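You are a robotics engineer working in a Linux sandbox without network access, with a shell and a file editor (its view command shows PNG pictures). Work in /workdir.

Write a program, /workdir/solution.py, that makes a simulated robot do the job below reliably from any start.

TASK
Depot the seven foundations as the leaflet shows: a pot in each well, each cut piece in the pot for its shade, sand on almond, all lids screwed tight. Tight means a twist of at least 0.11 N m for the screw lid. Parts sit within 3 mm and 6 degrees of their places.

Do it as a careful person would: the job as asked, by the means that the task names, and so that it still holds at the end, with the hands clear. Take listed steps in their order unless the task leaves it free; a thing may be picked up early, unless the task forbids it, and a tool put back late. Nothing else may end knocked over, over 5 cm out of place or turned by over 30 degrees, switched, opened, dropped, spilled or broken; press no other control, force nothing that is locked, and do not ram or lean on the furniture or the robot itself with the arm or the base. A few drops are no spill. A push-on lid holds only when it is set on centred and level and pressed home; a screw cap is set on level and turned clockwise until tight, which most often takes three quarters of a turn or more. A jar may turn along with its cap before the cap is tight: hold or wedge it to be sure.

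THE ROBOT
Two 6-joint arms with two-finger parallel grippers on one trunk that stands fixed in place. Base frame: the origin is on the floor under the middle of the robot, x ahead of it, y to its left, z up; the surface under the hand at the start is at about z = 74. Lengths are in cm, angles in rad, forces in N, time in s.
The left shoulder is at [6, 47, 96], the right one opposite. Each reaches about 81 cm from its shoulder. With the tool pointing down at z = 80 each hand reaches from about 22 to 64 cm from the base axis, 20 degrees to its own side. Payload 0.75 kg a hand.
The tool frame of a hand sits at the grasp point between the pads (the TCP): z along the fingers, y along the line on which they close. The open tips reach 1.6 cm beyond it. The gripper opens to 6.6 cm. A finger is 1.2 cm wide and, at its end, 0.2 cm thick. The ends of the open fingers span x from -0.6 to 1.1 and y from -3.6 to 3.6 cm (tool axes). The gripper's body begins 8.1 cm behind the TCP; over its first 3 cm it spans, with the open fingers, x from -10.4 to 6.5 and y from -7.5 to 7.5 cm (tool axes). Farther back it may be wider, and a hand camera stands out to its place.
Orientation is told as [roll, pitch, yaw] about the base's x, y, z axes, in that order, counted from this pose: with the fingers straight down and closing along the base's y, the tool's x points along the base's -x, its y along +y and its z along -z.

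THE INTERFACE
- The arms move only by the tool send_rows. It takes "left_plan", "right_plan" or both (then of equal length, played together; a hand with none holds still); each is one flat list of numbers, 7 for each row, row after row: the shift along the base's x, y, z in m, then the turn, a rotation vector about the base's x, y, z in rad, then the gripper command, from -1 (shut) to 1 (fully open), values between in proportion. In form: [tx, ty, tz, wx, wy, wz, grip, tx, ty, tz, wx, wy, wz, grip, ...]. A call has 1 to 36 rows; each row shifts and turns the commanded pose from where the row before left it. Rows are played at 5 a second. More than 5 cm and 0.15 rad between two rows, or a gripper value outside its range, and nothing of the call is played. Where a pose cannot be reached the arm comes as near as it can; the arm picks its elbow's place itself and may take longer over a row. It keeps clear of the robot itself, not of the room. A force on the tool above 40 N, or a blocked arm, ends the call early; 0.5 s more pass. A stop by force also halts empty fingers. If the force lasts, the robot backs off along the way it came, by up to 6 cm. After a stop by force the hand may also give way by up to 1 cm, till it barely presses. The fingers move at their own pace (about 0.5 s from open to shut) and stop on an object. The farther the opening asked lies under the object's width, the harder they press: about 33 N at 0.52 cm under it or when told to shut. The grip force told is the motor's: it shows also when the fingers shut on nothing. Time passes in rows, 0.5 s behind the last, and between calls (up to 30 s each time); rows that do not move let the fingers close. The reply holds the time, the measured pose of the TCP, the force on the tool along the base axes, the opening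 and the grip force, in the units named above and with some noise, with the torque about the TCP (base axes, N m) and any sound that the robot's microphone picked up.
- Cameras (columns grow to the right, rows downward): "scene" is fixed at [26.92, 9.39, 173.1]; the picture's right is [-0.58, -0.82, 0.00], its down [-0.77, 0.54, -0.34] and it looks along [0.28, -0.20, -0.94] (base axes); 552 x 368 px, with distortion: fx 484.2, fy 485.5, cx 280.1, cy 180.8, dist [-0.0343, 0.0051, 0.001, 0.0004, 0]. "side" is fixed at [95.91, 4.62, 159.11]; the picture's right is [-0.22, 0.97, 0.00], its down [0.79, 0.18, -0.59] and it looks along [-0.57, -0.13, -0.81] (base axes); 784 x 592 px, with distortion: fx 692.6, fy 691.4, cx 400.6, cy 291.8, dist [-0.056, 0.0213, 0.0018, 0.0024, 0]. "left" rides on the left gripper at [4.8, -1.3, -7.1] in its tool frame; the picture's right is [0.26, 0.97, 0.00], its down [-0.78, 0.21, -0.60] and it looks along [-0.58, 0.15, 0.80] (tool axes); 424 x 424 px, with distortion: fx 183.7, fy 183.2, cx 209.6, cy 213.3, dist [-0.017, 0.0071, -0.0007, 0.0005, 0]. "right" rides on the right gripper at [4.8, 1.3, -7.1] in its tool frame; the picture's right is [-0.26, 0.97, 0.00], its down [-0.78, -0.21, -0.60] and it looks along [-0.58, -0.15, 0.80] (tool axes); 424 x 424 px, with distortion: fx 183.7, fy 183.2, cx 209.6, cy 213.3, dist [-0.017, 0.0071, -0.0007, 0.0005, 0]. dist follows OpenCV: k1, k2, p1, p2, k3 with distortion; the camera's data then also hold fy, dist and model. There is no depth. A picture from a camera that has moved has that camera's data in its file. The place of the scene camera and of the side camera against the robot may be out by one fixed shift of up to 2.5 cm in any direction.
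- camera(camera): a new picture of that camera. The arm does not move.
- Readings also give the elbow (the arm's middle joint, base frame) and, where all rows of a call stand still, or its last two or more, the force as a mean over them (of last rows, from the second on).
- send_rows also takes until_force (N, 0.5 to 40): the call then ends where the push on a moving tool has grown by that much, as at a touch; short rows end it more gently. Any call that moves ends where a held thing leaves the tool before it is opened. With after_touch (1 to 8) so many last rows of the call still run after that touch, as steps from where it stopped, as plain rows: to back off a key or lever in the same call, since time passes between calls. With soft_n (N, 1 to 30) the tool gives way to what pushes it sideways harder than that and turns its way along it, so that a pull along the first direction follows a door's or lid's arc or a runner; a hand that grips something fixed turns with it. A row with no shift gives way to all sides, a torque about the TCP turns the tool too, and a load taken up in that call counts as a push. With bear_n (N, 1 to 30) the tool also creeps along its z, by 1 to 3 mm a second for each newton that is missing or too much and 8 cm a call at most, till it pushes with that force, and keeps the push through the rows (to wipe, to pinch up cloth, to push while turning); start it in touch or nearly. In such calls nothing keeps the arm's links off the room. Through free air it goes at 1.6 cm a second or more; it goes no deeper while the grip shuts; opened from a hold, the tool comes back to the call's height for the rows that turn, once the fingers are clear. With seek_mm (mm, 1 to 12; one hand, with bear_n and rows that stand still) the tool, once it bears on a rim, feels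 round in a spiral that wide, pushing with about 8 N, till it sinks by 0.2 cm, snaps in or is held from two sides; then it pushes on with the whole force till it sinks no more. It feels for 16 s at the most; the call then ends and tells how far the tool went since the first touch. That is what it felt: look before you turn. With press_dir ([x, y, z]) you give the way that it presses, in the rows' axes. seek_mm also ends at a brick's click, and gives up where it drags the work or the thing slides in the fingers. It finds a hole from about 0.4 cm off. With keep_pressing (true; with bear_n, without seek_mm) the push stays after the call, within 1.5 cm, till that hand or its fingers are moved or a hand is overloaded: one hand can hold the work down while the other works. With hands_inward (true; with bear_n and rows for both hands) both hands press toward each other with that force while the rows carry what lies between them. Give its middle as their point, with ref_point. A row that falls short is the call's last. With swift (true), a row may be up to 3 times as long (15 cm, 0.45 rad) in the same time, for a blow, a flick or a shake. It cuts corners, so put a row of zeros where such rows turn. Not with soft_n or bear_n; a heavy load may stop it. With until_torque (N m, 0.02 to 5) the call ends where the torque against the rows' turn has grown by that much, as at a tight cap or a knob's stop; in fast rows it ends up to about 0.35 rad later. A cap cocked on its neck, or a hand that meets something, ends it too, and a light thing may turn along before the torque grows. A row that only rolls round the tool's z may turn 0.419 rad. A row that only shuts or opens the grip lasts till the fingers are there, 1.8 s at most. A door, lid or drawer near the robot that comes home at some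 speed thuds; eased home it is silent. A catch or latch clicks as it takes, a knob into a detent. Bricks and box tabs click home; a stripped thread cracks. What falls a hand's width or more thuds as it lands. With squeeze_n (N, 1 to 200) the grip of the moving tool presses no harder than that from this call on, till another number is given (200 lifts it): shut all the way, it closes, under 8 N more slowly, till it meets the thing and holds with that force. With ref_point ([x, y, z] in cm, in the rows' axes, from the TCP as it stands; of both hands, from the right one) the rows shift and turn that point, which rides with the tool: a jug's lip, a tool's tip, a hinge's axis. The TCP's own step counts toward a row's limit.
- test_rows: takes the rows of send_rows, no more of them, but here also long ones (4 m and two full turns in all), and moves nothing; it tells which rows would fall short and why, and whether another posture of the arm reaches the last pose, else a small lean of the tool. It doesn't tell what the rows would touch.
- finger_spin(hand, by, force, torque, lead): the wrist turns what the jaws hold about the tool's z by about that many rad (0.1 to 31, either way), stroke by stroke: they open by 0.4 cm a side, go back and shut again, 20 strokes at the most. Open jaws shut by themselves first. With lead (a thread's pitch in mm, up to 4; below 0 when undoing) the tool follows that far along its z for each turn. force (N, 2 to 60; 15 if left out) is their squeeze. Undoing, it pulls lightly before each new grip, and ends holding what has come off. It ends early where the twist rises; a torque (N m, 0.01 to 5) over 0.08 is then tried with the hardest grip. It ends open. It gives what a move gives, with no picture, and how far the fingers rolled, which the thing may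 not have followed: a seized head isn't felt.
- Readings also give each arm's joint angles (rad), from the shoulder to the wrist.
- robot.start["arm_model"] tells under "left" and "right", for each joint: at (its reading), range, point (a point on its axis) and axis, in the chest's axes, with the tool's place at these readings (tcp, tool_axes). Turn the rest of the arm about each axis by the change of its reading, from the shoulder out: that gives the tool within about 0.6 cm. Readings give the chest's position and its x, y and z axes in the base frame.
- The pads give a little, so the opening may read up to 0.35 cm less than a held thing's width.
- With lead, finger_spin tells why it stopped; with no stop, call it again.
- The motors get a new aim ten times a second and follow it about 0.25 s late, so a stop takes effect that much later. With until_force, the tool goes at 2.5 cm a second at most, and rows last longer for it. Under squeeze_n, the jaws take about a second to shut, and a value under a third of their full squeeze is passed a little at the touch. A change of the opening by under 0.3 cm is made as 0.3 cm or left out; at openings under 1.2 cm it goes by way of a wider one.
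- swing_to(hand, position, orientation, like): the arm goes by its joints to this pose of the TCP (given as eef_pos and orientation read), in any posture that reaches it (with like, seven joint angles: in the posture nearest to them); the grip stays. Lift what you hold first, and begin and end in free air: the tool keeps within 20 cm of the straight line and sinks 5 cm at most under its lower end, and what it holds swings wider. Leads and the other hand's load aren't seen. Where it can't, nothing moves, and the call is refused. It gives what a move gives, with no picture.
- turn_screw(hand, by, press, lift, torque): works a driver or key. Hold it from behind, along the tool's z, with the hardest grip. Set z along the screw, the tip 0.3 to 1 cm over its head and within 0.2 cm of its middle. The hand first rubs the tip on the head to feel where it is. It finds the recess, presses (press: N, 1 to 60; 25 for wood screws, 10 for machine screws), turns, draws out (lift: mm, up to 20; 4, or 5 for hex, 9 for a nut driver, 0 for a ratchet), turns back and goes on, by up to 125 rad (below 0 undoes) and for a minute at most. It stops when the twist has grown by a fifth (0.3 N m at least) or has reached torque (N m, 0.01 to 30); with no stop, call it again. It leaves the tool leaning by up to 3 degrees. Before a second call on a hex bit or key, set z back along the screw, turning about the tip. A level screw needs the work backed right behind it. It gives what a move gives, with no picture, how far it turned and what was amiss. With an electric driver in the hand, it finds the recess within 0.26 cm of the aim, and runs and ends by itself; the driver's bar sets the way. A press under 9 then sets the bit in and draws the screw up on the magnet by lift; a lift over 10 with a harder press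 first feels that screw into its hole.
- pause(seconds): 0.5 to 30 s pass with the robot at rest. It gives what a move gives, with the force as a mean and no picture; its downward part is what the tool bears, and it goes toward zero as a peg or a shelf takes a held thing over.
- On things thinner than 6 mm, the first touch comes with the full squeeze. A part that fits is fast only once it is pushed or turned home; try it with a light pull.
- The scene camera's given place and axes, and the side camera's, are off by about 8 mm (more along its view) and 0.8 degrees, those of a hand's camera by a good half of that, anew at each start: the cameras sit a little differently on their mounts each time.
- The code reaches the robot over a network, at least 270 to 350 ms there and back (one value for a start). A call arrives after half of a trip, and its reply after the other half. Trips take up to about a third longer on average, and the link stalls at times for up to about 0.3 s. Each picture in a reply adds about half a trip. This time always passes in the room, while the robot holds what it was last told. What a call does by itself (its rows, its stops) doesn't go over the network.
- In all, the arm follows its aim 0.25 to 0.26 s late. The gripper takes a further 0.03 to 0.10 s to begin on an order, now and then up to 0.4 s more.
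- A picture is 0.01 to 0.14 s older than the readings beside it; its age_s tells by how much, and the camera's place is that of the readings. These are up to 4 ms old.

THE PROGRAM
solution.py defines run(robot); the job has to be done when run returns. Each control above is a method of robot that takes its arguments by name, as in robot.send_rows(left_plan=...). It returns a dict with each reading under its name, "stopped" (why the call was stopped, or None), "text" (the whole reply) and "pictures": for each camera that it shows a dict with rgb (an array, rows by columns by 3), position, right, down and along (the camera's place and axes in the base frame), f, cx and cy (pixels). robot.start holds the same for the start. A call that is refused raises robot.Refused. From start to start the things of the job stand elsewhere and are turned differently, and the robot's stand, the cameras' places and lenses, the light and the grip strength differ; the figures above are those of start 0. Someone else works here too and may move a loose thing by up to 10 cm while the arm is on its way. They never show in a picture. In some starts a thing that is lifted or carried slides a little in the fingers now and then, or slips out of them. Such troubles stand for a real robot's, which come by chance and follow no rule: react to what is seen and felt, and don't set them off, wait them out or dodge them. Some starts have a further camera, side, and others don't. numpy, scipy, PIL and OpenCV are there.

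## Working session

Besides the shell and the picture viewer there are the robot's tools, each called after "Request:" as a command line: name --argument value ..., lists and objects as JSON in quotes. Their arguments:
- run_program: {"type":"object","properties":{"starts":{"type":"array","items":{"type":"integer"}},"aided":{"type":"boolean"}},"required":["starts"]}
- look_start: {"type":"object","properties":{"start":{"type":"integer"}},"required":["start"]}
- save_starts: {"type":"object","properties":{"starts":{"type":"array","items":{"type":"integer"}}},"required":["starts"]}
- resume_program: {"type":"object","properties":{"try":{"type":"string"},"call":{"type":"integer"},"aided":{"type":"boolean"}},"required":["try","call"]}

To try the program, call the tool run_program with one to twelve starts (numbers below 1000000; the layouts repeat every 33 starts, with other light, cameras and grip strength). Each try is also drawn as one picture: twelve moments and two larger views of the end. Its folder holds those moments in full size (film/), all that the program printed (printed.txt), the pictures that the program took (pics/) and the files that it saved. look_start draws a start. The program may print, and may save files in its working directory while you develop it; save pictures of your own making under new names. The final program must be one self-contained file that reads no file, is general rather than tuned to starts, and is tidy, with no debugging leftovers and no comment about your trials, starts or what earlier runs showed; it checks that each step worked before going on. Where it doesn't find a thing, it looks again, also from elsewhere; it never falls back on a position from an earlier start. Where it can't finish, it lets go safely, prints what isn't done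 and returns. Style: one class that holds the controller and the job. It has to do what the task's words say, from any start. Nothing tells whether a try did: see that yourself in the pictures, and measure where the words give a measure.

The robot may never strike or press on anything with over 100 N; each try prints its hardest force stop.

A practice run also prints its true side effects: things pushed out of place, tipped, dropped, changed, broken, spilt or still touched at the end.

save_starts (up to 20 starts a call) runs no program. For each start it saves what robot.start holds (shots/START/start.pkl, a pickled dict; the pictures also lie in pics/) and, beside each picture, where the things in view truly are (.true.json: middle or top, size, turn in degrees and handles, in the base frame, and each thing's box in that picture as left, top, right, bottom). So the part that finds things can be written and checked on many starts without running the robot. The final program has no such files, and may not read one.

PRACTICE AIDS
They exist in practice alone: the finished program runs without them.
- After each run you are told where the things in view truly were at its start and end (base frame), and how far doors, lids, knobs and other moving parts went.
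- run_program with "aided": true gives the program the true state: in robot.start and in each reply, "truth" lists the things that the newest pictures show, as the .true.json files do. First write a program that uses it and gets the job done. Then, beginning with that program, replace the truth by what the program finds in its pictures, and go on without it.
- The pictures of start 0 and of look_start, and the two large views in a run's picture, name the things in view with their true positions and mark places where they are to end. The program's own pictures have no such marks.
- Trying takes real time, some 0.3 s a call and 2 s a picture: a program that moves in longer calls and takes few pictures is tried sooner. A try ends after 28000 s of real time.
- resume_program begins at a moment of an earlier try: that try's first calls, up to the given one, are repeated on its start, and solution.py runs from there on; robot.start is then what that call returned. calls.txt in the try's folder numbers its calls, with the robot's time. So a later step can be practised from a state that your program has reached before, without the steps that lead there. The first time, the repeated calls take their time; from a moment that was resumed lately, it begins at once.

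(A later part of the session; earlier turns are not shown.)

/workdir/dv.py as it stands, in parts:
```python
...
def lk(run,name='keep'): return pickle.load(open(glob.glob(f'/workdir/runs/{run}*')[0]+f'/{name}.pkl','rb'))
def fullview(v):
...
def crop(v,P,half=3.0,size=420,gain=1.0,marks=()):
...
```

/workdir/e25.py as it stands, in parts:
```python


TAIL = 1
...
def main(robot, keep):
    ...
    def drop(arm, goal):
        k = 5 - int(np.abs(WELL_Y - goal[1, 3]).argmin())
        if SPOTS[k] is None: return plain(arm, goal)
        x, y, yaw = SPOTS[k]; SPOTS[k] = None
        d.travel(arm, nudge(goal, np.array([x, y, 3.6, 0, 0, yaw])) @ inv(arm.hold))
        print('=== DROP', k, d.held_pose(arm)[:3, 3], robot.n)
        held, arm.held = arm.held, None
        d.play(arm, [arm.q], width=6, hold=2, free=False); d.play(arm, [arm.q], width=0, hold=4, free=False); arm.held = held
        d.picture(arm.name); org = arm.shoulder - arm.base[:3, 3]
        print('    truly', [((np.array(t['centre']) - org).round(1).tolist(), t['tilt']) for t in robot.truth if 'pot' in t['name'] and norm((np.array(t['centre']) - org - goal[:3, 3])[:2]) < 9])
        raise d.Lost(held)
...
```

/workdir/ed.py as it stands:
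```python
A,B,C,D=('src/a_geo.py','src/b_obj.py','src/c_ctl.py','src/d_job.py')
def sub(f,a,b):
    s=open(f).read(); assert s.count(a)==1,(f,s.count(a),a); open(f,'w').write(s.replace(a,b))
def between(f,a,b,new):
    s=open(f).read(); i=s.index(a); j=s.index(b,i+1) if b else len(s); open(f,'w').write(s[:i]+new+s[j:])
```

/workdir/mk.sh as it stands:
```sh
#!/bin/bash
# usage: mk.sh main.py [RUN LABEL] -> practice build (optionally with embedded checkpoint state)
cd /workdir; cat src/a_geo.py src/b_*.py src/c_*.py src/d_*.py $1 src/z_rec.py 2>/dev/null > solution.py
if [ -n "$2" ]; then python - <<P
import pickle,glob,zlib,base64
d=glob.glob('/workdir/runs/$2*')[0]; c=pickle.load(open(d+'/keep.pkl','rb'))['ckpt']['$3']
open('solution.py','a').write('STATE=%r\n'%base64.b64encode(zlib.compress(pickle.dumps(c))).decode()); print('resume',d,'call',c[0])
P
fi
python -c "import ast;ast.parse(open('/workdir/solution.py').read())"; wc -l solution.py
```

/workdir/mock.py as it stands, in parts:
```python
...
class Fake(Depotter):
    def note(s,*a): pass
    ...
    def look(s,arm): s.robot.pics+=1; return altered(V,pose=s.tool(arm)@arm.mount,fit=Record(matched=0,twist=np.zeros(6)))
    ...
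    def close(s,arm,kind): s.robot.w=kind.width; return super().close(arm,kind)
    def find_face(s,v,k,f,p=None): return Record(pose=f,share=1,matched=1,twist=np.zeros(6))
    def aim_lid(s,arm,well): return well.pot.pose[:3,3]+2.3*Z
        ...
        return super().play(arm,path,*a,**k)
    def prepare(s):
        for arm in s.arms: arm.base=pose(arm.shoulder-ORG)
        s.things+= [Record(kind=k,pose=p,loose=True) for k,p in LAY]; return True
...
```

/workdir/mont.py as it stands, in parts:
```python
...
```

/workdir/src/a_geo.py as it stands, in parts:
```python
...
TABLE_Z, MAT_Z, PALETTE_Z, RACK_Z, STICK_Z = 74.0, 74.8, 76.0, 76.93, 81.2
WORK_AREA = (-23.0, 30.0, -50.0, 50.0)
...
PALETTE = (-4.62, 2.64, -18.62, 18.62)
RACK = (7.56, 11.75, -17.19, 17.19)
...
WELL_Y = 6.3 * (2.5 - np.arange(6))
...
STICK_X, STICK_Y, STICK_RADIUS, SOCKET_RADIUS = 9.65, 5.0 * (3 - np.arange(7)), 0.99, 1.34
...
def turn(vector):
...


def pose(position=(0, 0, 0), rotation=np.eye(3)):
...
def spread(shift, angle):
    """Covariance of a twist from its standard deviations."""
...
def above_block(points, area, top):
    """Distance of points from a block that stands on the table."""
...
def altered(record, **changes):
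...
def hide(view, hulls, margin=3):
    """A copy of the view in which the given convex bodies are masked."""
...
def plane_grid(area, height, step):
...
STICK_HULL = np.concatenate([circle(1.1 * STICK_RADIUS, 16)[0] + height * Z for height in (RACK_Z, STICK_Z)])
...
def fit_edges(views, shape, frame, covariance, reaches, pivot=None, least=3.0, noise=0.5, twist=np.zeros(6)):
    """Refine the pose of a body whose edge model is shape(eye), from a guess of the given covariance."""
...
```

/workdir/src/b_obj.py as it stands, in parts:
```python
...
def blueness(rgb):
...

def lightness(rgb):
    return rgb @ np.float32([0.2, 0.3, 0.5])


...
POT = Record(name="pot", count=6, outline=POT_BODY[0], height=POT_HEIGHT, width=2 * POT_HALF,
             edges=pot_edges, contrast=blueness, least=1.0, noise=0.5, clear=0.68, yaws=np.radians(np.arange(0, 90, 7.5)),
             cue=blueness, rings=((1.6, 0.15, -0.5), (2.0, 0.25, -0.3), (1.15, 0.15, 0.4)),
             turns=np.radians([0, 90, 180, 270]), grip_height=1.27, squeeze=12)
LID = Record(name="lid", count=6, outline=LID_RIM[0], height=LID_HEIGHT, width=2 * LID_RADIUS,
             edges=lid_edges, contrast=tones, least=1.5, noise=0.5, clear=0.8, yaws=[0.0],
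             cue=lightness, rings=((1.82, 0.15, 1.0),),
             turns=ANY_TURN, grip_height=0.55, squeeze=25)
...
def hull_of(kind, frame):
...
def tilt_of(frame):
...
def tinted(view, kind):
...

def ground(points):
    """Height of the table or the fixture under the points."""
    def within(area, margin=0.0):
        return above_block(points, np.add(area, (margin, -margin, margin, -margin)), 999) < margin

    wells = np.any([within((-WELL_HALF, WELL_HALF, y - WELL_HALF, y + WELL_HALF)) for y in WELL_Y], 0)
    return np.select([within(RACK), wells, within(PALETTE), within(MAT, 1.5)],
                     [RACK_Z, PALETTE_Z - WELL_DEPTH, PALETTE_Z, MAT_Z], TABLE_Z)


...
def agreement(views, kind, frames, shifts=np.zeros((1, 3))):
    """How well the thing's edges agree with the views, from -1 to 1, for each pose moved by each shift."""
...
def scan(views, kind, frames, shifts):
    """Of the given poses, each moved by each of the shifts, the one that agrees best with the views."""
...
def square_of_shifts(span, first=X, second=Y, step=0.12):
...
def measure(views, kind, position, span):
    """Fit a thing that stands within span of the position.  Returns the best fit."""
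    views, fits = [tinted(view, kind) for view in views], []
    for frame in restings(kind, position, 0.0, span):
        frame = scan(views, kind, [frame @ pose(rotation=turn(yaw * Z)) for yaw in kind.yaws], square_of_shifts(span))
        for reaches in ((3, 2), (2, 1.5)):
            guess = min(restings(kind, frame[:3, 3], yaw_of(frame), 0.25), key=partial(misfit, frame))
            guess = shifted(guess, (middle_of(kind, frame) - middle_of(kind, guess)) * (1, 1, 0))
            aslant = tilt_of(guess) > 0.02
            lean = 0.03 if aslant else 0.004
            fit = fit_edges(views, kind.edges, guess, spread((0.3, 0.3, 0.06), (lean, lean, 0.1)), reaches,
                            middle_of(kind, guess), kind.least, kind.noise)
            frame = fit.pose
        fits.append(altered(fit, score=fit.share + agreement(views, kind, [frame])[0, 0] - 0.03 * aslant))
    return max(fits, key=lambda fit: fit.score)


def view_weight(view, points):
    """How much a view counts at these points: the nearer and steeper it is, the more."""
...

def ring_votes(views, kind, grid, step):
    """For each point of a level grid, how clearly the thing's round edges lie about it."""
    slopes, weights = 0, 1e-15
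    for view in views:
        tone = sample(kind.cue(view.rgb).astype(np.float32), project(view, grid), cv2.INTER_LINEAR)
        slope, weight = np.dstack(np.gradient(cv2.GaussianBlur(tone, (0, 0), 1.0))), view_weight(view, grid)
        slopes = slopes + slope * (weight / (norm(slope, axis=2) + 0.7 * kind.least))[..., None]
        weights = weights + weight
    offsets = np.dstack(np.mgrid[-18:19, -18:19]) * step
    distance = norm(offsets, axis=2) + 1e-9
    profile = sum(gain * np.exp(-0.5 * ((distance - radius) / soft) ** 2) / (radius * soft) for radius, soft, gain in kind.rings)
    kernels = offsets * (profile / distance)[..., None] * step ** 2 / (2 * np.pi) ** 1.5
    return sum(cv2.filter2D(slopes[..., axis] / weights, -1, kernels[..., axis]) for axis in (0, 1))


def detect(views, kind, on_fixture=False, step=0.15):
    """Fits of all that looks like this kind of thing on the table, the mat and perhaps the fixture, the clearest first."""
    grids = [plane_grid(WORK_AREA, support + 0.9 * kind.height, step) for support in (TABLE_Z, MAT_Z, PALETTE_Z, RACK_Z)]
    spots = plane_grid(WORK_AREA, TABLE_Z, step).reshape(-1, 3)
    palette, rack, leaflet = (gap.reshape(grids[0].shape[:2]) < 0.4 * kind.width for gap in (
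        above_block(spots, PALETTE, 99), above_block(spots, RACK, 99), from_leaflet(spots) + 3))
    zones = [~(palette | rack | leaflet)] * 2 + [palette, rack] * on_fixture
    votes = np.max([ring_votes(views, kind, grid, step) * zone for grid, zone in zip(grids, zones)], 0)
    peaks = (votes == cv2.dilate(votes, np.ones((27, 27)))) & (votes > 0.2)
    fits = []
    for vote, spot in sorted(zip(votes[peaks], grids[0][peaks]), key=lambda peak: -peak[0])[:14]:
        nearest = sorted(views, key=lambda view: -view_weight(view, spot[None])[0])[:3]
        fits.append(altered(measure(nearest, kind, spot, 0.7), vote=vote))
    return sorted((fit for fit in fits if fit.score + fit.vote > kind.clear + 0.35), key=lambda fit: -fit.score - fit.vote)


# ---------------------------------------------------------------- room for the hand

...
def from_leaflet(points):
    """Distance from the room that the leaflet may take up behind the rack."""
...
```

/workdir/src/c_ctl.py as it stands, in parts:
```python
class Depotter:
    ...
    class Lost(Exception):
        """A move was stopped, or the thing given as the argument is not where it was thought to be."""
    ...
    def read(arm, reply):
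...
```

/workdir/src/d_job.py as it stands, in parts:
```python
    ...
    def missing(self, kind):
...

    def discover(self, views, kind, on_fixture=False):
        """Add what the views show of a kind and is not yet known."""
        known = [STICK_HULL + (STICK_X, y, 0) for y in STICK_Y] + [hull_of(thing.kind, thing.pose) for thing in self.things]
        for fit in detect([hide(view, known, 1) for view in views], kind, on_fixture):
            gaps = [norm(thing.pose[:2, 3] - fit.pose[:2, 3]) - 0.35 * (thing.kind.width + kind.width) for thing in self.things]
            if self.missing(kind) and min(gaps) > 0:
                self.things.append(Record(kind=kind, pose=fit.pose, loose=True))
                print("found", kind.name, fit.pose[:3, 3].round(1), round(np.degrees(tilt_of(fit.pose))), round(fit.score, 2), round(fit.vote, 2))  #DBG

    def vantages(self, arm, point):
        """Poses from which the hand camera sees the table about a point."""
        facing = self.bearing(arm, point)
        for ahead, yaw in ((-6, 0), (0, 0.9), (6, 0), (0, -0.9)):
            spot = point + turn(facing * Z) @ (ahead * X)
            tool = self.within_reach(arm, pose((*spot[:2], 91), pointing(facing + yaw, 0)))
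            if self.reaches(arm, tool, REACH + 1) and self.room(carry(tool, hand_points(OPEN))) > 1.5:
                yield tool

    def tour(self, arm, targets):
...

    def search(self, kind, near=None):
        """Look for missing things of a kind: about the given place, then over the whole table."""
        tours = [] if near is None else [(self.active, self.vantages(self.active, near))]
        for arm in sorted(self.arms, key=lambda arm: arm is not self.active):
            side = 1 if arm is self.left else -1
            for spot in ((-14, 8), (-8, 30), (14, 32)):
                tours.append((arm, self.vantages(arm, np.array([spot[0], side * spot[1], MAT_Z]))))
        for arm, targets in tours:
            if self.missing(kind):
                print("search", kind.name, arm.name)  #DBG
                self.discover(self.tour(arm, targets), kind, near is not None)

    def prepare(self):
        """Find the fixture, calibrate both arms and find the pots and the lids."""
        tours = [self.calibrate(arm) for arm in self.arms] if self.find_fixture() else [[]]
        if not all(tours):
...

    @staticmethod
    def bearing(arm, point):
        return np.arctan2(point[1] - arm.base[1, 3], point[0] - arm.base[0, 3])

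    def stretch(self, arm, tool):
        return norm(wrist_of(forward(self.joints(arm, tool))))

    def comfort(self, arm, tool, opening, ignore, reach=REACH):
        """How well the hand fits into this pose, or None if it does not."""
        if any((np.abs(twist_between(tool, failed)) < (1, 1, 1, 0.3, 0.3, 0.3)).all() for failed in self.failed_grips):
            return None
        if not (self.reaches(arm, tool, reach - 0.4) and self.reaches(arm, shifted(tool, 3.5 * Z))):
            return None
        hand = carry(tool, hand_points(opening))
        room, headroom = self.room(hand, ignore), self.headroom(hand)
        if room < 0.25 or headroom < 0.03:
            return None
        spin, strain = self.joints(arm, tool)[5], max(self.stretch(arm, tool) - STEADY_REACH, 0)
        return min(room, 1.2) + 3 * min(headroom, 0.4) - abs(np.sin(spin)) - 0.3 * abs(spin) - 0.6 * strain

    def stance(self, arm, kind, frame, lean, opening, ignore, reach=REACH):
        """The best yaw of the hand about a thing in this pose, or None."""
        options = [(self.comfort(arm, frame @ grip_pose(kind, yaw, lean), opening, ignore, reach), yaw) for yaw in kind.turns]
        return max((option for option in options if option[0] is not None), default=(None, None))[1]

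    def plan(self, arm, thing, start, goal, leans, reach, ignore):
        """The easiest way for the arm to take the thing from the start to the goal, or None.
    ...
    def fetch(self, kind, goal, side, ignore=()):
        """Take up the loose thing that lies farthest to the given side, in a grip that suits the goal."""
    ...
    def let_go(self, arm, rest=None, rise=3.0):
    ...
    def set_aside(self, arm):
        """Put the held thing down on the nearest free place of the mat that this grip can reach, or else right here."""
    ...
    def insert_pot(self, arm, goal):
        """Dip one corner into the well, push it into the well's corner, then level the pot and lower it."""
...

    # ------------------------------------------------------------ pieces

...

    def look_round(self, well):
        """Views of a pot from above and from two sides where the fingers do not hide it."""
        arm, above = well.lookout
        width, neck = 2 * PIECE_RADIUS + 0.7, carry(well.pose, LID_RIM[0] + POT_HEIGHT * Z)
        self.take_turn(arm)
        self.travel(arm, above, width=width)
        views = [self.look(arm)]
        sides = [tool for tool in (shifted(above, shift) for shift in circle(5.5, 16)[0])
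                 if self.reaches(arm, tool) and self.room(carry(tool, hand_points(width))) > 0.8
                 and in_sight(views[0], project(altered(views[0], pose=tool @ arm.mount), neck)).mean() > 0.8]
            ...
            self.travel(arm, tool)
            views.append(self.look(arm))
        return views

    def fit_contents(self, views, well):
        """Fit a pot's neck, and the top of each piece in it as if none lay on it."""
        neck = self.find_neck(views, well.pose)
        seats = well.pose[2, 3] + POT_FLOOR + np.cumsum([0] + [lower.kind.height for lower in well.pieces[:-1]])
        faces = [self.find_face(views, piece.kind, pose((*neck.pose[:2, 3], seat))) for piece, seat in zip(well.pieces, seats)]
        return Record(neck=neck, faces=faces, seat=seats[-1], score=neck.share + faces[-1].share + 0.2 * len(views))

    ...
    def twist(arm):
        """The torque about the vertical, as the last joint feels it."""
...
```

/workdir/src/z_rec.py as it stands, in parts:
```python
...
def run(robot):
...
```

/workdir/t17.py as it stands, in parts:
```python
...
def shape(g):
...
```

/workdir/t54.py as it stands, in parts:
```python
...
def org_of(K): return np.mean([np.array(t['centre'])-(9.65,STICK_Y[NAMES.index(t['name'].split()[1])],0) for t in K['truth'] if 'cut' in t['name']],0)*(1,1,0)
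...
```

```bash
cd /workdir; grep -v "^   \(hold\|let go\|grip\)" runs/037*/out.txt | cut -c1-170 | head -120
```

```text
pick pot right 0 [-17.1  -4.3  74.3] call 43
   sight 0.82 [ 0.18 -0.09  0.06] 107
=== DROP 0 [ -2.92 -12.28  78.9 ] 51
    truly [([-4.3, -12.8, 77.1], 0)]
LOST pot held [ -2.66 -12.1   81.96] 3.88 call 54
search pot right
found pot [ -3.3 -12.1  76. ] 0 0.92 0.47
pick pot right 0 [ -3.3 -12.1  76. ] call 65
   sight 0.96 [ 0.07 -0.02 -0.01] 200
   inserted [ 0.13  0.12  0.19  0.   -0.   -0.  ]
   neck 0.73 64 [0.01 0.  ]
=== RESULT True 85
pick pot right 12 [-15.4  16.1  74.7] call 85
   sight 1.28 [0.06 0.02 0.06] 106
=== DROP 1 [-0.89 -8.43 78.65] 92
    truly [([-2.1, -9.1, 77.1], 0), ([-1.1, -16.4, 76.4], 0)]
LOST pot held [-0.87 -8.44 81.7 ] 3.88 call 95
search pot right
found pot [ 0.5 14.3 76. ] 0 0.76 0.4
relay [-8.7  4.5 74.8] None 0.0
pick pot left 9 [ 0.5 14.3 76. ] call 106
   sight 0.44 [-0.85  0.35  0.  ] 198
LOST pot  [ 0.44 14.42 82.43] 6.6 call 109
search pot left
found pot [ -2.8 -13.8  76. ] 0 0.83 0.27
pick pot right 0 [ -2.8 -13.8  76. ] call 119
   sight 0.53 [-0.08 -0.75 -0.01] 162
LOST pot  [ -2.53 -13.81  82.75] 6.6 call 122
search pot right
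found pot [ 0.4 13.6 76. ] 0 0.8 0.37
relay [-8.7  4.5 74.8] 51.0 0.0
pick pot left 9 [ 0.4 13.6 76. ] call 132
   sight 0.63 [-0.84  0.8  -0.  ] 224
LOST pot  [ 0.37 13.67 82.75] 6.6 call 135
search pot left
found pot [  9.  -25.5  74.8] 0 0.85 0.34
pick pot right 0 [  9.  -25.5  74.8] call 145
   sight 0.51 [-0.14  0.29 -0.01] 22
LOST pot  [  9.24 -25.69  81.55] 6.6 call 148
search pot right
search pot right
found pot [-0.9 -8.4 76. ] 0 0.95 0.57
pick pot right 0 [-0.9 -8.4 76. ] call 164
   sight 0.86 [ 0.01 -0.06 -0.05] 201
   inserted [ 0.08 -0.01 -0.03  0.   -0.01  0.  ]
   neck 0.62 55 [ 0.04 -0.  ]
=== RESULT True 181
relay [-8.7  4.5 74.8] None 0.0
pick pot left 12 [ 8.9 24.3 74.8] call 181
   sight 1.64 [-0.01  0.09  0.04] 24
pick pot right 3 [-8.6  4.5 74.8] call 195
   sight 1.65 [-0.08  0.1  -0.01] 273
=== DROP 2 [-4.92 -3.2  78.81] 204
    truly [([-6.9, -4.8, 76.7], 27), ([-1.1, -10.1, 76.4], 0)]
LOST pot held [-4.7  -3.02 81.72] 3.88 call 207
search pot right
found pot [-5.2 -4.1 75.6] 27 1.2 0.56
pick pot right 0 [-5.2 -4.1 75.6] call 218
   sight 1.16 [-0.01  0.01  0.01] 337
   inserted [ 0.03  0.03  0.01  0.   -0.   -0.  ]
   neck 0.61 54 [0.05 0.02]
=== RESULT True 235
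relay [-8.7  7.5 74.8] 27.0 0.0
pick pot left 0 [-3.4 26.8 74.9] call 235
   sight 1.57 [ 0.06  0.04 -0.09] 33
pick pot right 12 [-8.6  7.5 74.8] call 249
   sight 1.57 [-0.09  0.09  0.04] 232
=== DROP 3 [-0.01  3.37 79.11] 260
    truly [([-1.1, -3.8, 76.4], 0), ([-1.1, 2.7, 77.1], 0)]
LOST pot held [-0.02  3.54 82.94] 2.98 call 263
search pot right
found pot [ 0.1  3.4 76. ] 0 0.73 0.44
pick pot right 18 [ 0.1  3.4 76. ] call 274
   sight 0.88 [-0.03 -0.02 -0.01] 214
   inserted [ 0.05 -0.    0.09  0.01 -0.   -0.  ]
   neck 0.34 30 [0.02 0.02]
=== RESULT True 295
pick pot left 9 [-10.9  28.   74.8] call 295
   sight 1.64 [ 0.12 -0.04 -0.16] 171
=== DROP 4 [-1.84  6.21 79.22] 303
    truly [([0.2, 2.5, 76.4], 0), ([-1.3, 6.5, 77.1], 0)]
LOST pot held [-1.98  6.43 81.9 ] 0.74 call 306
search pot left
found pot [-1.5  7.2 76. ] 0 1.01 0.5
pick pot left 15 [-1.5  7.2 76. ] call 317
   sight 1.02 [ 0.07 -0.02 -0.08] 249
   inserted [-0.09 -0.11  0.18 -0.   -0.01 -0.  ]
   neck 0.69 61 [0.   0.03]
=== RESULT True 335
pick pot left 0 [ 7.  32.9 74. ] call 335
   sight 1.39 [-0.   -0.04 -0.03] 18
=== DROP 5 [-0.   15.67 78.95] 343
    truly [([0.1, 15.2, 76.4], 0), ([0.1, 8.8, 76.4], 0)]
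LOST pot held [ 0.15 15.59 81.97] 0.0 call 346
search pot left
found pot [  7.6 -28.1  74.7] 20 0.81 0.28
relay [-8.7  4.5 74.8] None 0.0
pick pot right 0 [  7.6 -28.1  74.7] call 357
   sight 0.29 [ 0.24 -0.72 -0.11] 25
LOST pot  [  8.04 -28.92  81.33] 6.48 call 360
search pot right
search pot right
found pot [-0.6 14.7 76. ] 0 0.76 0.47
pick pot left 3 [-0.6 14.7 76. ] call 376
   sight 0.62 [ 0.76 -0.42 -0.  ] 266
LOST pot  [-0.53 14.45 82.78] 6.6 call 379
search pot left
found pot [-0.2 15.9 75.9] 0 0.74 0.3
pick pot left 0 [-0.2 15.9 75.9] call 389
   sight 0.64 [-0.12  0.03  0.13] 170
LOST pot  [-0.07 15.68 82.52] 6.6 call 391
search pot left
found pot [  5.9 -25.6  74.8] 0 0.79 0.32
relay [-8.7  4.5 74.8] None 0.0
pick pot right 0 [  5.9 -25.6  74.8] call 401
   sight 0.53 [ 0.79  0.39 -0.  ] 23
LOST pot  [  6.08 -25.8   81.45] 6.48 call 404
search pot right
search pot right
found pot [-0.6 14.7 76. ] 0 0.74 0.46
```

```bash
cd /workdir; cat > t122.py <<'E'
from dv import *
K=lk('037'); T=[n for n in K['notes'] if n[0]=='tour']; print([n[4] for n in T]); ims=[]
for n0,P in ((54,(-3.3,-12.1)),(95,(-0.9,-8.4)),(207,(-5.2,-4.1)),(263,(0.1,3.4)),(306,(-1.5,7.2)),(346,(0,15.75))):
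    vs=[fullview(n[1]) for n in T if n0<n[4]<=n0+11][:3]; col=[]
    for v in vs: col.append(crop(v,np.array([*P,77.5]),5,210,1.3))
    v=vs[0]; b=tinted(v,POT).grey; col.append(crop(altered(v,rgb=np.dstack([b]*3)),np.array([*P,77.5]),5,210,2.5))
    ims.append(np.vstack(col))
cv2.imwrite('v/a.png',np.hstack(ims))
E
python t122.py
```

```text
[59, 61, 63, 65, 100, 102, 104, 106, 113, 115, 117, 119, 126, 128, 130, 132, 139, 141, 143, 145, 152, 154, 156, 158, 160, 162, 164, 212, 214, 216, 218, 268, 270, 272, 274, 311, 313, 315, 317, 351, 353, 355, 357, 364, 366, 368, 370, 372, 374, 376, 383, 385, 387, 389, 395, 397, 399, 401, 408, 410, 412, 414, 416, 418, 420, 427, 429, 431, 433, 435, 437, 439, 441]
```

View /workdir/v/a.png

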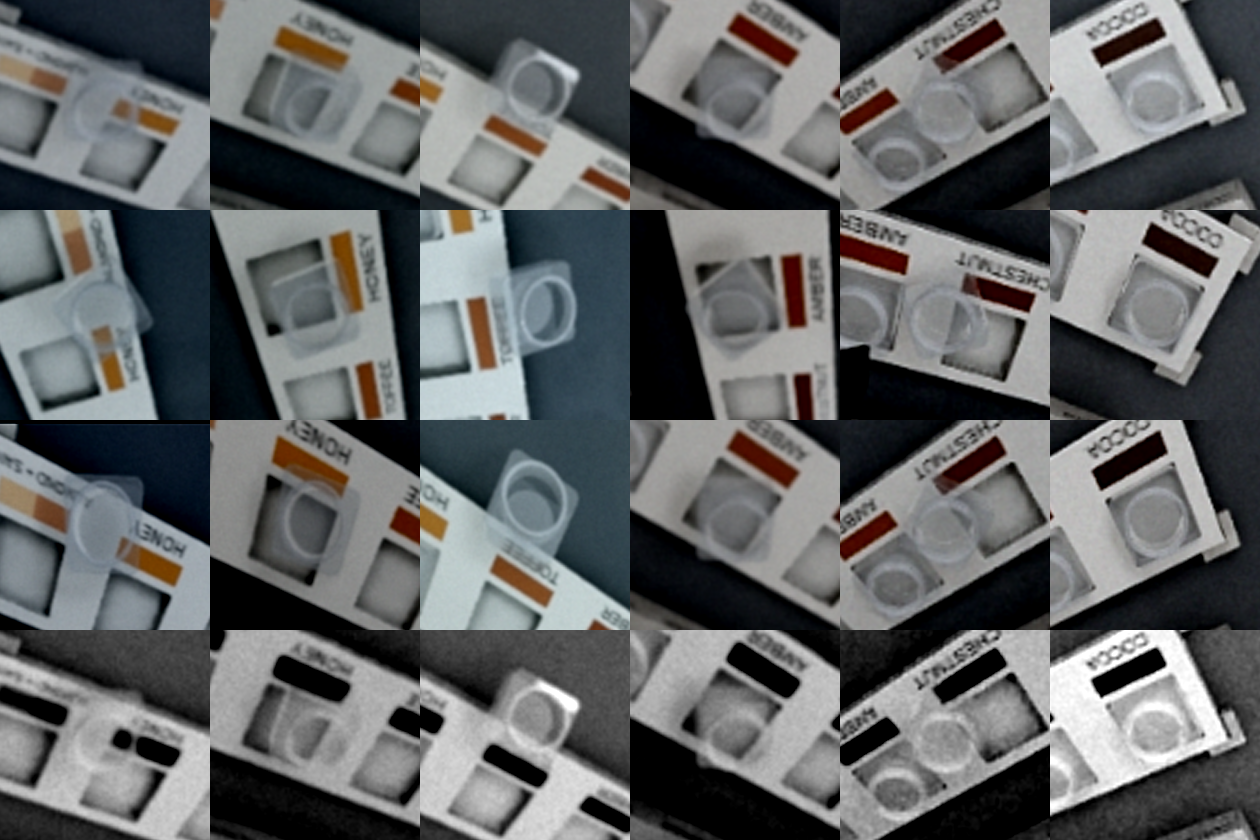

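```bash
cd /workdir; cat > t123.py <<'E'
from dv import *
from multiprocessing import Pool
K=lk('037'); T=[n for n in K['notes'] if n[0]=='tour']; org=np.array([48,-5.5,0])
TRUE={54:(-3.3,-12.1),95:(-0.9,-8.4),207:(-5.2,-4.1),263:(0.1,3.4),306:(-1.5,7.2),346:(0,15.75)}
G=[[59,61,63,65],[100,102,104,106],[113,115,117,119],[126,128,130,132],[139,141,143,145],[152,154,156],[158,160,162,164],[212,214,216,218],[268,270,272,274],[311,313,315,317],[351,353,355,357],[370,372,374,376],[383,385,387,389],[395,397,399,401]]
def chroma(rgb): return rgb@np.float32([-3,0,3])
def mixed(rgb): return np.dstack([blueness(rgb),chroma(rgb)/1.5,lightness(rgb)/2])
V={'blue':POT,'chroma':altered(POT,contrast=chroma,cue=chroma),'tones':altered(POT,contrast=tones,least=1.0),'half':altered(POT,contrast=lambda r:r@np.float32([-2.3,0,2.6]),cue=lambda r:r@np.float32([-2.3,0,2.6]))}
def job(g):
    n0=max(k for k in TRUE if k<g[0]); P=np.array(TRUE[n0]); ns=[n for n in T if n[4] in g]; things={}
    for n in K['notes']:
        if g[0]-3<=n[4]<=g[-1]:
            for t in n[1].truth:
                c=np.array(t['centre'])-org
                if norm(c[:2]-P)>1.5 and 'cut' not in t['name']: things[tuple(c.round())]=(POT if 'pot' in t['name'] else LID,c,t)
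    hulls=[STICK_HULL+(STICK_X,y,0) for y in STICK_Y]+[hull_of(k,pose(c-k.height/2*Z,turn(np.radians(t.get('turned',t.get('turn',0)) or 0)*Z))) for k,c,t in things.values()]
    views=[hide(fullview(n[1]),hulls,1) for n in ns]; s=f'{g[0]} {P}'
    for name,kind in V.items():
        F=detect(views,altered(kind,clear=0),True); tr=[f for f in F if norm(f.pose[:2,3]-P)<0.5]; fa=[f for f in F if norm(f.pose[:2,3]-P)>=0.5]
        s+=f' | {name} '+('%.2f+%.2f'%(tr[0].score,tr[0].vote) if tr else '   --    ')+(' / %.2f+%.2f d%.0f'%(fa[0].score,fa[0].vote,norm(fa[0].pose[:2,3]-P)) if fa else '')
    return s
if __name__=='__main__':
    for s in Pool(2).map(job,G): print(s)
E
time python t123.py
```

```text
59 [ -3.3 -12.1] | blue 0.92+0.47 / 0.73+0.42 d26 | chroma 1.01+0.38 / 0.77+0.67 d15 | tones 0.53+0.47 / 0.74+0.39 d24 | half 1.20+0.55 / 0.66+0.36 d26
100 [-0.9 -8.4] | blue 0.76+0.36 / 0.76+0.40 d23 | chroma 1.18+0.54 / 0.65+0.71 d17 | tones 0.92+0.36 / 0.66+0.40 d22 | half 1.18+0.55 / 0.66+0.33 d23
113 [-0.9 -8.4] | blue    --     / 0.82+0.27 d6 | chroma 0.77+0.37 / 0.84+0.40 d6 | tones    --     / 0.94+0.26 d1 | half 0.70+0.33 / 0.83+0.27 d15
126 [-0.9 -8.4] | blue 0.68+0.32 / 0.80+0.37 d22 | chroma 1.15+0.57 / 0.76+0.64 d17 | tones 0.86+0.32 / 0.89+0.37 d21 | half 1.09+0.57 / 0.67+0.34 d22
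139 [-0.9 -8.4] | blue 0.55+0.27 / 0.98+0.28 d6 | chroma 0.66+0.30 / 0.98+0.29 d35 | tones    --     / 0.98+0.27 d1 | half 0.69+0.31 / 0.76+0.29 d37
152 [-0.9 -8.4] | blue    --     / 1.05+0.24 d9 | chroma 0.91+0.31 / 0.73+0.24 d8 | tones    --     / 0.76+0.25 d13 | half    --     / 0.73+0.26 d1
158 [-0.9 -8.4] | blue 0.95+0.57 / 0.65+0.27 d4 | chroma 0.98+0.55 / 0.77+0.60 d18 | tones 0.93+0.57 / 0.65+0.31 d21 | half 1.12+0.67 / 0.62+0.26 d27
212 [-5.2 -4.1] | blue 1.20+0.56 / 0.61+0.37 d18 | chroma    --     / 0.78+0.56 d14 | tones 1.35+0.56 / 0.67+0.37 d18 | half 1.14+0.52 / 0.66+0.29 d25
268 [0.1 3.4] | blue 0.73+0.44 / 0.59+0.30 d3 | chroma 1.08+0.54 / 0.72+0.28 d24 | tones 0.91+0.44 / 0.74+0.30 d5 | half 1.09+0.62 / 0.60+0.23 d20
311 [-1.5  7.2] | blue 1.01+0.51 / 0.73+0.38 d38 | chroma 1.22+0.66 / 0.89+0.52 d23 | tones 0.72+0.51 / 1.02+0.29 d9 | half 1.18+0.63 / 0.72+0.37 d38
351 [ 0.   15.75] | blue 0.70+0.29 / 0.81+0.28 d45 | chroma    --     / 1.14+0.63 d1 | tones    --     / 0.78+0.29 d1 | half    --     / 0.96+0.47 d1
370 [ 0.   15.75] | blue    --     / 0.76+0.47 d1 | chroma    --     / 0.74+0.59 d32 | tones    --     / 0.81+0.47 d1 | half    --     / 0.71+0.41 d1
383 [ 0.   15.75] | blue 0.74+0.30 / 0.71+0.27 d48 | chroma    --     / 1.16+0.60 d1 | tones 0.97+0.30 / 0.64+0.28 d40 | half    --     / 0.86+0.48 d1
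395 [ 0.   15.75] | blue 0.73+0.29 / 0.82+0.32 d42 | chroma    --     / 1.12+0.61 d1 | tones    --     / 0.99+0.29 d1 | half 0.83+0.47 / 0.74+0.36 d46
real	1m47.709s
user	2m49.833s
sys	0m17.955s
```

```bash
cd /workdir; cat > t124.py <<'E'
from t54 import *
from multiprocessing import Pool
half=lambda r:r@np.float32([-2.3,0,2.6])
def score(views,W,c):
    k=altered(POT,contrast=c,edges=neck_edges); vs=[tinted(v,k) for v in views]
    f=fit_edges(vs,neck_edges,W,spread((0.06,0.06,0.03),0.003),(2,1.5,1.5),least=1.0)
    return f.share,agreement(vs,k,[f.pose])[0,0],f.matched/max(f.share,1e-3)
def job(run):
    K=lk(run); org=org_of(K) if run[:3]!='037' else np.array([48,-5.5,0]); out=[]
    for n in K['notes']:
        if n[0]=='placed' or n[0]=='tour' and run[:3]=='037' and n[4]<360:
            v=fullview(n[1]); pots=[np.array(t['centre'])-org for t in n[1].truth if 'pot' in t['name']]
            for y in WELL_Y:
                if norm(v.pose[:2,3]-(0,y))>13: continue
                near=[p for p in pots if norm(p[:2]-(0,y))<4.5]; state='empty' if not near else 'full' if any(norm(p-(0,y,76.4))<0.4 for p in near) else 'ontop'
                a,b=score([v],pose((0,y,75.2)),blueness),score([v],pose((0,y,75.2)),half)
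                if a[2]>60: out.append((run,n[4],n[0],state,*a[:2],*b[:2]))
    return out
if __name__=='__main__':
    R=sum(Pool(2).map(job,[r.split('/')[-1] for r in glob.glob('runs/03[257]*')]),[])
    for st in ('full','empty','ontop'):
        A=np.array([r[4:] for r in R if r[3]==st]); A=np.c_[A,A[:,0]+A[:,1],A[:,2]+A[:,3]]; print(st,len(A)); print(np.percentile(A,[0,5,50,95,100],axis=0))
E
time python t124.py
```

```text
full 119
[[0.34 0.15 0.39 0.3  0.49 0.74]
 [0.51 0.27 0.58 0.45 0.76 1.07]
 [0.7  0.63 0.7  0.66 1.33 1.35]
 [0.8  0.69 0.8  0.7  1.46 1.49]
 [0.83 0.71 0.84 0.71 1.52 1.53]]
empty 55
[[ 0.06 -0.31  0.1  -0.27 -0.16 -0.09]
 [ 0.08 -0.25  0.13 -0.21 -0.13 -0.06]
 [ 0.17 -0.05  0.22 -0.04  0.12  0.16]
 [ 0.29  0.26  0.35  0.2   0.51  0.52]
 [ 0.36  0.36  0.44  0.28  0.64  0.67]]
ontop 18
[[ 0.06 -0.27  0.08 -0.25 -0.15 -0.16]
 [ 0.09 -0.23  0.09 -0.21 -0.14 -0.13]
 [ 0.14 -0.1   0.2  -0.09  0.05  0.12]
 [ 0.26  0.05  0.3   0.06  0.3   0.34]
 [ 0.27  0.12  0.31  0.14  0.38  0.45]]
real	0m4.155s
user	0m6.506s
sys	0m1.238s
```

```bash
cd /workdir; for k in pot lid; do echo $k; grep -h "^found $k" runs/03[25]*/out.txt runs/029*/out.txt | awk '{print $(NF-1)+$NF, $(NF-1), $NF}' | sort -n | head -9 | tr '\n' ';'; echo; done; grep -c "^search" runs/03[25]*/out.txt | tr '\n' ' '
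```

```text
pot
1.18 0.49 0.69;1.21 0.55 0.66;1.23 0.58 0.65;1.26 0.61 0.65;1.33 0.59 0.74;1.33 0.76 0.57;1.35 0.7 0.65;1.4 0.68 0.72;1.44 1.03 0.41;
lid
1.32 0.83 0.49;1.44 0.98 0.46;1.45 0.78 0.67;1.47 0.82 0.65;1.5 0.77 0.73;1.5 0.89 0.61;1.51 0.93 0.58;1.53 0.98 0.55;1.55 0.91 0.64;
runs/032_start115/out.txt:0 runs/032_start118/out.txt:1 runs/032_start121/out.txt:2 runs/032_start127/out.txt:31 runs/032_start131/out.txt:2 runs/032_start141/out.txt:4 runs/035_start149/out.txt:1 runs/035_start152/out.txt:1 runs/035_start154/out.txt:0 runs/035_start155/out.txt:0 runs/035_start156/out.txt:0 runs/035_start164/out.txt:0 
```

```bash
cd /workdir; python - <<'E'
from ed import *
sub(B,'''def lightness(rgb):''','''def tint(rgb):
    return rgb @ np.float32([-2.3, 0, 2.6])


def lightness(rgb):''')
sub(B,'''def ground(points):''','''def on_white(kind):
    """Against the white palette only its tint shows a pot."""
    return altered(kind, contrast=tint, cue=tint) if kind is POT else kind


def ground(points):''')
sub(B,'''    views, fits = [tinted(view, kind) for view in views], []
''','''    kind = on_white(kind) if above_block(position[None], PALETTE, 99)[0] < 0.5 else kind
    views, fits = [tinted(view, kind) for view in views], []
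''')
sub(B,'''def ring_votes(''','''def best_views(views, point, count):
    return sorted(views, key=lambda view: -view_weight(view, point[None])[0])[:count]


def find_neck(views, kind, frame):
    """Fit the neck of a pot that stands in its well.  The fit has a score."""
    neck, views = altered(kind, edges=neck_edges), [tinted(view, kind) for view in views]
    fit = fit_edges(views, neck_edges, frame, spread((0.06, 0.06, 0.03), 0.003), (2, 1.5, 1.5), least=kind.least)
    return altered(fit, score=fit.share + agreement(views, neck, [fit.pose])[0, 0])


def find_face(views, kind, frame):
    """Fit the top of a piece that lies in its pot."""
    face, views = altered(kind, edges=partial(face_edges, kind.height)), [tinted(view, kind) for view in views]
    start = scan(views, face, [frame], square_of_shifts(0.42, step=0.06))
    return fit_edges(views, face.edges, frame, spread((0.3, 0.3, 0.02), 0.003), (2.5, 2, 1.5, 1.5), None,
                     kind.least, kind.noise, np.r_[(start - frame)[:3, 3], 0, 0, 0])


def ring_votes(''')
between(B,"def detect(views","# ---------------------------------------------------------------- room for",'''def detect(views, kind, near=None, step=0.15):
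    """Fits of all that looks like this kind of thing, the clearest first.

    They are sought all over the table and the mat, or else near a given point and there also on the fixture.
    """
    grids = [plane_grid(WORK_AREA, support + 0.9 * kind.height, step) for support in (TABLE_Z, MAT_Z, PALETTE_Z, RACK_Z)]
    spots = plane_grid(WORK_AREA, TABLE_Z, step).reshape(-1, 3)
    palette, rack, leaflet = (gap.reshape(grids[0].shape[:2]) < 0.4 * kind.width for gap in (
        above_block(spots, PALETTE, 99), above_block(spots, RACK, 99), from_leaflet(spots) + 3))
    zones = [~(palette | rack | leaflet)] * 2
    if near is not None:
        zones = [zone & (norm(grids[0][..., :2] - near[:2], axis=2) < 15) for zone in (*zones, palette, rack)]
    looks = kind, kind, on_white(kind), on_white(kind)
    votes = np.max([ring_votes(views, look, grid, step) * zone for look, grid, zone in zip(looks, grids, zones)], 0)
    peaks = (votes == cv2.dilate(votes, np.ones((27, 27)))) & (votes > 0.2)
    fits = []
    for vote, spot in sorted(zip(votes[peaks], grids[0][peaks]), key=lambda peak: -peak[0])[:14]:
        fit = measure(best_views(views, spot, 3), kind, spot, 0.7)
        fits.append(altered(fit, score=fit.score + 2 * vote))
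    return sorted((fit for fit in fits if fit.score > kind.clear + 0.95), key=lambda fit: -fit.score)


''')
between(D,"    def discover(self","    def vantages(",'''    def discover(self, views, kind, near=None):
        """Add what the views show of a kind and is not yet known.  A lost pot may have fallen right into a well."""
        for well in self.wells:
            if kind is POT and near is not None and self.missing(POT) and self.holds_pot(views, well):
                self.things.append(well.pot)
        known = [STICK_HULL + (STICK_X, y, 0) for y in STICK_Y] + [hull_of(thing.kind, thing.pose) for thing in self.things]
        for fit in detect([hide(view, known, 1) for view in views], kind, near):
            gaps = [norm(thing.pose[:2, 3] - fit.pose[:2, 3]) - 0.35 * (thing.kind.width + kind.width) for thing in self.things]
            if self.missing(kind) and min(gaps) > 0:
                self.things.append(Record(kind=kind, pose=fit.pose, loose=True))
                print("found", kind.name, fit.pose[:3, 3].round(1), round(np.degrees(tilt_of(fit.pose))), round(fit.score, 2))  #DBG

''')
between(D,"    def search(self","    def prepare(",'''    def search(self, kind, near=None):
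        """Look for missing things of a kind: about the given place, then over the whole table."""
        tours = [] if near is None else [(self.active, near)]
        for arm in sorted(self.arms, key=lambda arm: arm is not self.active):
            side = 1 if arm is self.left else -1
            tours += [(arm, np.array([x, side * y, MAT_Z])) for x, y in ((-14, 8), (-8, 30), (14, 32), (2, 11))]
        for arm, point in tours:
            views = self.tour(arm, self.vantages(arm, point)) if self.missing(kind) else []
            if views:
                print("search", kind.name, arm.name, point)  #DBG
                self.discover(views, kind, point)
            if views and point is not near and self.missing(kind):
                self.discover(views, kind)

''')
between(D,"    @staticmethod\n    def find_neck(","    # ------------------------------------------------------------ pieces",'''    @staticmethod
    def holds_pot(views, well):
        """Whether the views show a pot in a well that had none so far.  If so, it is noted."""
        fit = find_neck(best_views(views, well.pose[:3, 3], 2), on_white(POT), well.pose)
        if not well.pot: print("   neck", well.shade, round(fit.score, 2), fit.matched, fit.twist[:2])  #DBG
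        if well.pot or fit.score < 0.8 or fit.matched < 25:
            return False
        well.pot = Record(kind=POT, pose=fit.pose, loose=False)
        return True

    def place_pot(self, well):
        if well.pot:
            return True
        plan = self.fetch(POT, well.pose, -1)
        if not self.insert_pot(plan.arm, plan.goal):
            self.set_aside(plan.arm)
            return False
        self.let_go(plan.arm)
        view = self.look(plan.arm)
        self.note("placed", view, POT, well.pose)  #DBG
        if not self.holds_pot([view], well):
            raise self.Lost(plan.thing)
        self.things = [well.pot if thing is plan.thing else thing for thing in self.things]
        return True

''')
between(D,"    @staticmethod\n    def find_face(","    def look_round(","")
s=open(D).read().replace("self.find_face(","find_face(").replace("self.find_neck(views, well.pose)","find_neck(views, POT, well.pose)").replace("    def fit_contents(self, views, well):","    @staticmethod\n    def fit_contents(views, well):"); open(D,'w').write(s)
E
grep -n "find_neck\|find_face" src/*.py | cut -c1-110; cat mock.py | head -60
```

```text
src/b_obj.py:234:def find_neck(views, kind, frame):
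src/b_obj.py:241:def find_face(views, kind, frame):
src/d_job.py:322:        fit = find_neck(best_views(views, well.pose[:3, 3], 2), on_white(POT), well.pose)
src/d_job.py:364:        neck = find_neck(views, POT, well.pose)
src/d_job.py:366:        faces = [find_face(views, piece.kind, pose((*neck.pose[:2, 3], seat))) for piece, sea
src/d_job.py:465:        fit = find_face([altered(view, hidden=1 - window.hidden)], piece.kind, piece.pose)
from dv import *
import os
class Mock:
    def __init__(s):
        s.start=pickle.load(open('shots/0/start.pkl','rb')); s.n=0; s.d=None; s.turned=0
    def stat(s,*a): pass
    Refused=ZeroDivisionError
    def pause(s,**kw): return s.last
    def send_rows(s,**kw):
        s.last=s._send(**kw); return s.last
    def _send(s,**kw):
        s.n+=1; arm=s.d.left if 'left_plan' in kw else s.d.right; n=arm.name; P=np.array(kw[n+'_plan']).reshape(-1,7)
        assert norm(P[:,:3],axis=1).max()<=0.05 and norm(P[:,3:6],axis=1).max()<=0.15 and len(P)<=36
        s.rows+=len(P)+2.5
        T=arm.aim; q=backward(T)
        if not ((q>JOINT_LOW-.15).all() and (q<JOINT_HIGH+.15).all()) or norm(wrist_of(T))>60.5: print('LIMIT',q,norm(wrist_of(T)))
        w=arm.grip
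        if w==0: w=arm.held.kind.width-0.05 if arm.held else s.w
        s.turned=s.turned+abs(P[:,5].sum()) if arm.grip==0 and not arm.held else (0 if arm.held else s.turned)
        return {n+'_eef_pos':T[:3,3]+arm.shoulder,n+'_orientation':Rotation.from_matrix(T[:3,:3]@DOWN).as_euler('xyz'),n+'_gripper_width':w,'stopped':None,n+'_grip_force':30,n+'_ft_force':[0,0,0],n+'_moment':[0,0,0.3*(s.turned>6.3)]}
class Fake(Depotter):
    def note(s,*a): pass
    def checkpoint(s,*a): pass
    def offsets(s,*a): return ""
    def lag_terms(s,q,side): return np.zeros((6,18))
    def learn_lag(s,*a): pass
    def ease(s,arm,goal,*a,**k): s.move(arm,shifted(s.tool(arm),goal-s.held_pose(arm)[:3,3])); return arm.q
    def look(s,arm): s.robot.pics+=1; return altered(V,pose=s.tool(arm)@arm.mount,fit=Record(matched=0,twist=np.zeros(6)))
    def sight(s,arm,thing): s.look(arm)
    def check_hold(s,arm,view=None): return s.look(arm)
    def hand_view(s,arm): return None
    def check_neck(s,arm,well): s.look(arm)
    def close(s,arm,kind): s.robot.w=kind.width; return super().close(arm,kind)
    def find_face(s,v,k,f,p=None): return Record(pose=f,share=1,matched=1,twist=np.zeros(6))
    def aim_lid(s,arm,well): return well.pot.pose[:3,3]+2.3*Z
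    def feel_rim(s,arm,top): return True
    def pull_off(s,arm,lid): return True
    def find_neck(s,v,f): return Record(pose=f,share=1,matched=1,twist=np.zeros(6))
    def examine(s,well): s.take_turn(well.lookout[0]); s.travel(*well.lookout); well.pieces[-1].pose=shifted(well.pot.pose,(0.2*np.random.rand(),0,0.52))
    def find_under(s,v,l,p): return Record(pose=shifted(l,0.25*np.random.rand()*X),matched=20)
    def find_lid(s,arm,g): return Record(pose=g.copy(),share=1,score=2)
    def play(s,arm,path,*a,**k):
        if path:
            pts=hand_points(arm.width)
            r=min(min(s.room(carry(s.tool(arm,q),pts),[t for t in s.things if norm(t.pose[:2,3]-s.tool(arm,q)[:2,3])<2.5+0.6*(t is arm.held)]),s.headroom(carry(s.tool(arm,q),pts))+0.2) for q in path)
            if r<0.15: print('CLOSE',round(r,2),s.tool(arm,path[-1])[:3,3],sys._getframe(1).f_code.co_name,sys._getframe(2).f_code.co_name)
        return super().play(arm,path,*a,**k)
    def prepare(s):
        for arm in s.arms: arm.base=pose(arm.shoulder-ORG)
        s.things+= [Record(kind=k,pose=p,loose=True) for k,p in LAY]; return True
V=survey(34)['views'][0]
if __name__=='__main__':
    if not os.path.exists('lay.pkl'):
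        out={}
        for st in (34,40,51,55,62,76,87,94):
            K=survey(st); out[st]=(K['org'],[(k.name,f.pose) for k in (POT,LID) for f in detect(K['views'],k)[:6]])
        pickle.dump(out,open('lay.pkl','wb'))
    LL=pickle.load(open('lay.pkl','rb'))
    for st in map(int,sys.argv[1:]):
        ORG,L=LL[st]; LAY=[({'pot':POT,'lid':LID}[k],p) for k,p in L]; print('#### start',st,ORG); t=time.time()
```

```bash
cd /workdir; sed -i 's/^SPOTS = .*/SPOTS = [(0, 0, 0), (-1.2, 2.9, 0.6), (0.4, -0.5, 0.05), (2.4, 0.3, 0.3), (0.3, -4.2, 0.2), (-2.5, 0.5, 0.1)]/' e25.py; sed -i "s/d.picture(arm.name); org = arm.shoulder - arm.base\[:3, 3\]/d.picture(arm.name); org = np.round((arm.shoulder - arm.base[:3, 3] - (3, -0.5, 0)) \/ 5) * 5 + (3, -0.5, 0)/" e25.py; ./mk.sh e25.py 035_start155 ready
```

```text
resume /workdir/runs/035_start155 call 35
1897 solution.py
```

Request:
resume_program --try "035_start155" --call 35 --aided true

```text
start 155: the program ran to its end; ended at 568 s after 232 calls; force stops 0; side effects: none; picture: runs/038_start155/film.png
truly, at the start (base frame, cm): square pot middle [58.6, 29.8, 75.2], turned -105.0 degrees; square pot middle [43.0, 31.4, 75.2], turned 23.0 degrees; square pot middle [33.3, -0.8, 76.0], turned -94.0 degrees; square pot middle [37.3, 9.9, 76.0], turned 12.0 degrees; square pot middle [51.7, 29.0, 75.2], turned 178.0 degrees; square pot middle [30.4, -8.6, 75.2], turned -55.0 degrees; cut cocoa piece middle [57.6, 9.5, 81.6], turned -90.0 degrees; cut chestnut piece middle [57.6, 4.5, 81.5], turned -90.0 degrees; cut amber piece middle [57.6, -0.5, 81.5], turned -90.0 degrees; cut toffee piece middle [57.6, -5.5, 81.5], turned -90.0 degrees; cut honey piece middle [57.6, -10.5, 81.5],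 turned -90.0 degrees; cut almond piece middle [57.6, -15.5, 81.5], turned -90.0 degrees; cut sand piece middle [57.6, -20.5, 81.5], turned -90.0 degrees; screw lid middle [59.9, -33.8, 75.1], turned 164.0 degrees; screw lid middle [50.0, -29.8, 75.3], turned -90.0 degrees; screw lid middle [43.2, -29.8, 75.3], turned -90.0 degrees
truly, at the end (base frame, cm): square pot middle [48.0, 3.9, 76.4], turned -180.0 degrees; square pot middle [48.0, 10.2, 76.4], turned 0.0 degrees; square pot middle [48.0, -14.9, 76.4], turned -180.0 degrees; square pot middle [47.9, -8.6, 76.4], turned 0.0 degrees; square pot middle [48.0, -2.3, 76.4], turned -90.0 degrees; square pot middle [48.0, -21.2, 76.4], turned -91.0 degrees; cut cocoa piece middle [57.6, 9.5, 81.6], turned -90.0 degrees; cut chestnut piece middle [57.6, 4.5, 81.5], turned -90.0 degrees; cut amber piece middle [57.6, -0.5, 81.5], turned -90.0 degrees; cut toffee piece middle [57.6, -5.5, 81.5], turned -90.0 degrees; cut honey piece middle [57.6, -10.5, 81.5], turned -90.0 degrees; cut almond piece middle [57.6, -15.5, 81.5], turned -90.0 degrees; cut sand piece middle [57.6, -20.5, 81.5], turned -90.0 degrees; screw lid middle [59.9, -33.8, 75.1], turned 164.0 degrees; screw lid middle [50.0, -29.8, 75.3], turned -90.0 degrees; screw lid middle [43.2, -29.8, 75.3], turned -90.0 degrees
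```

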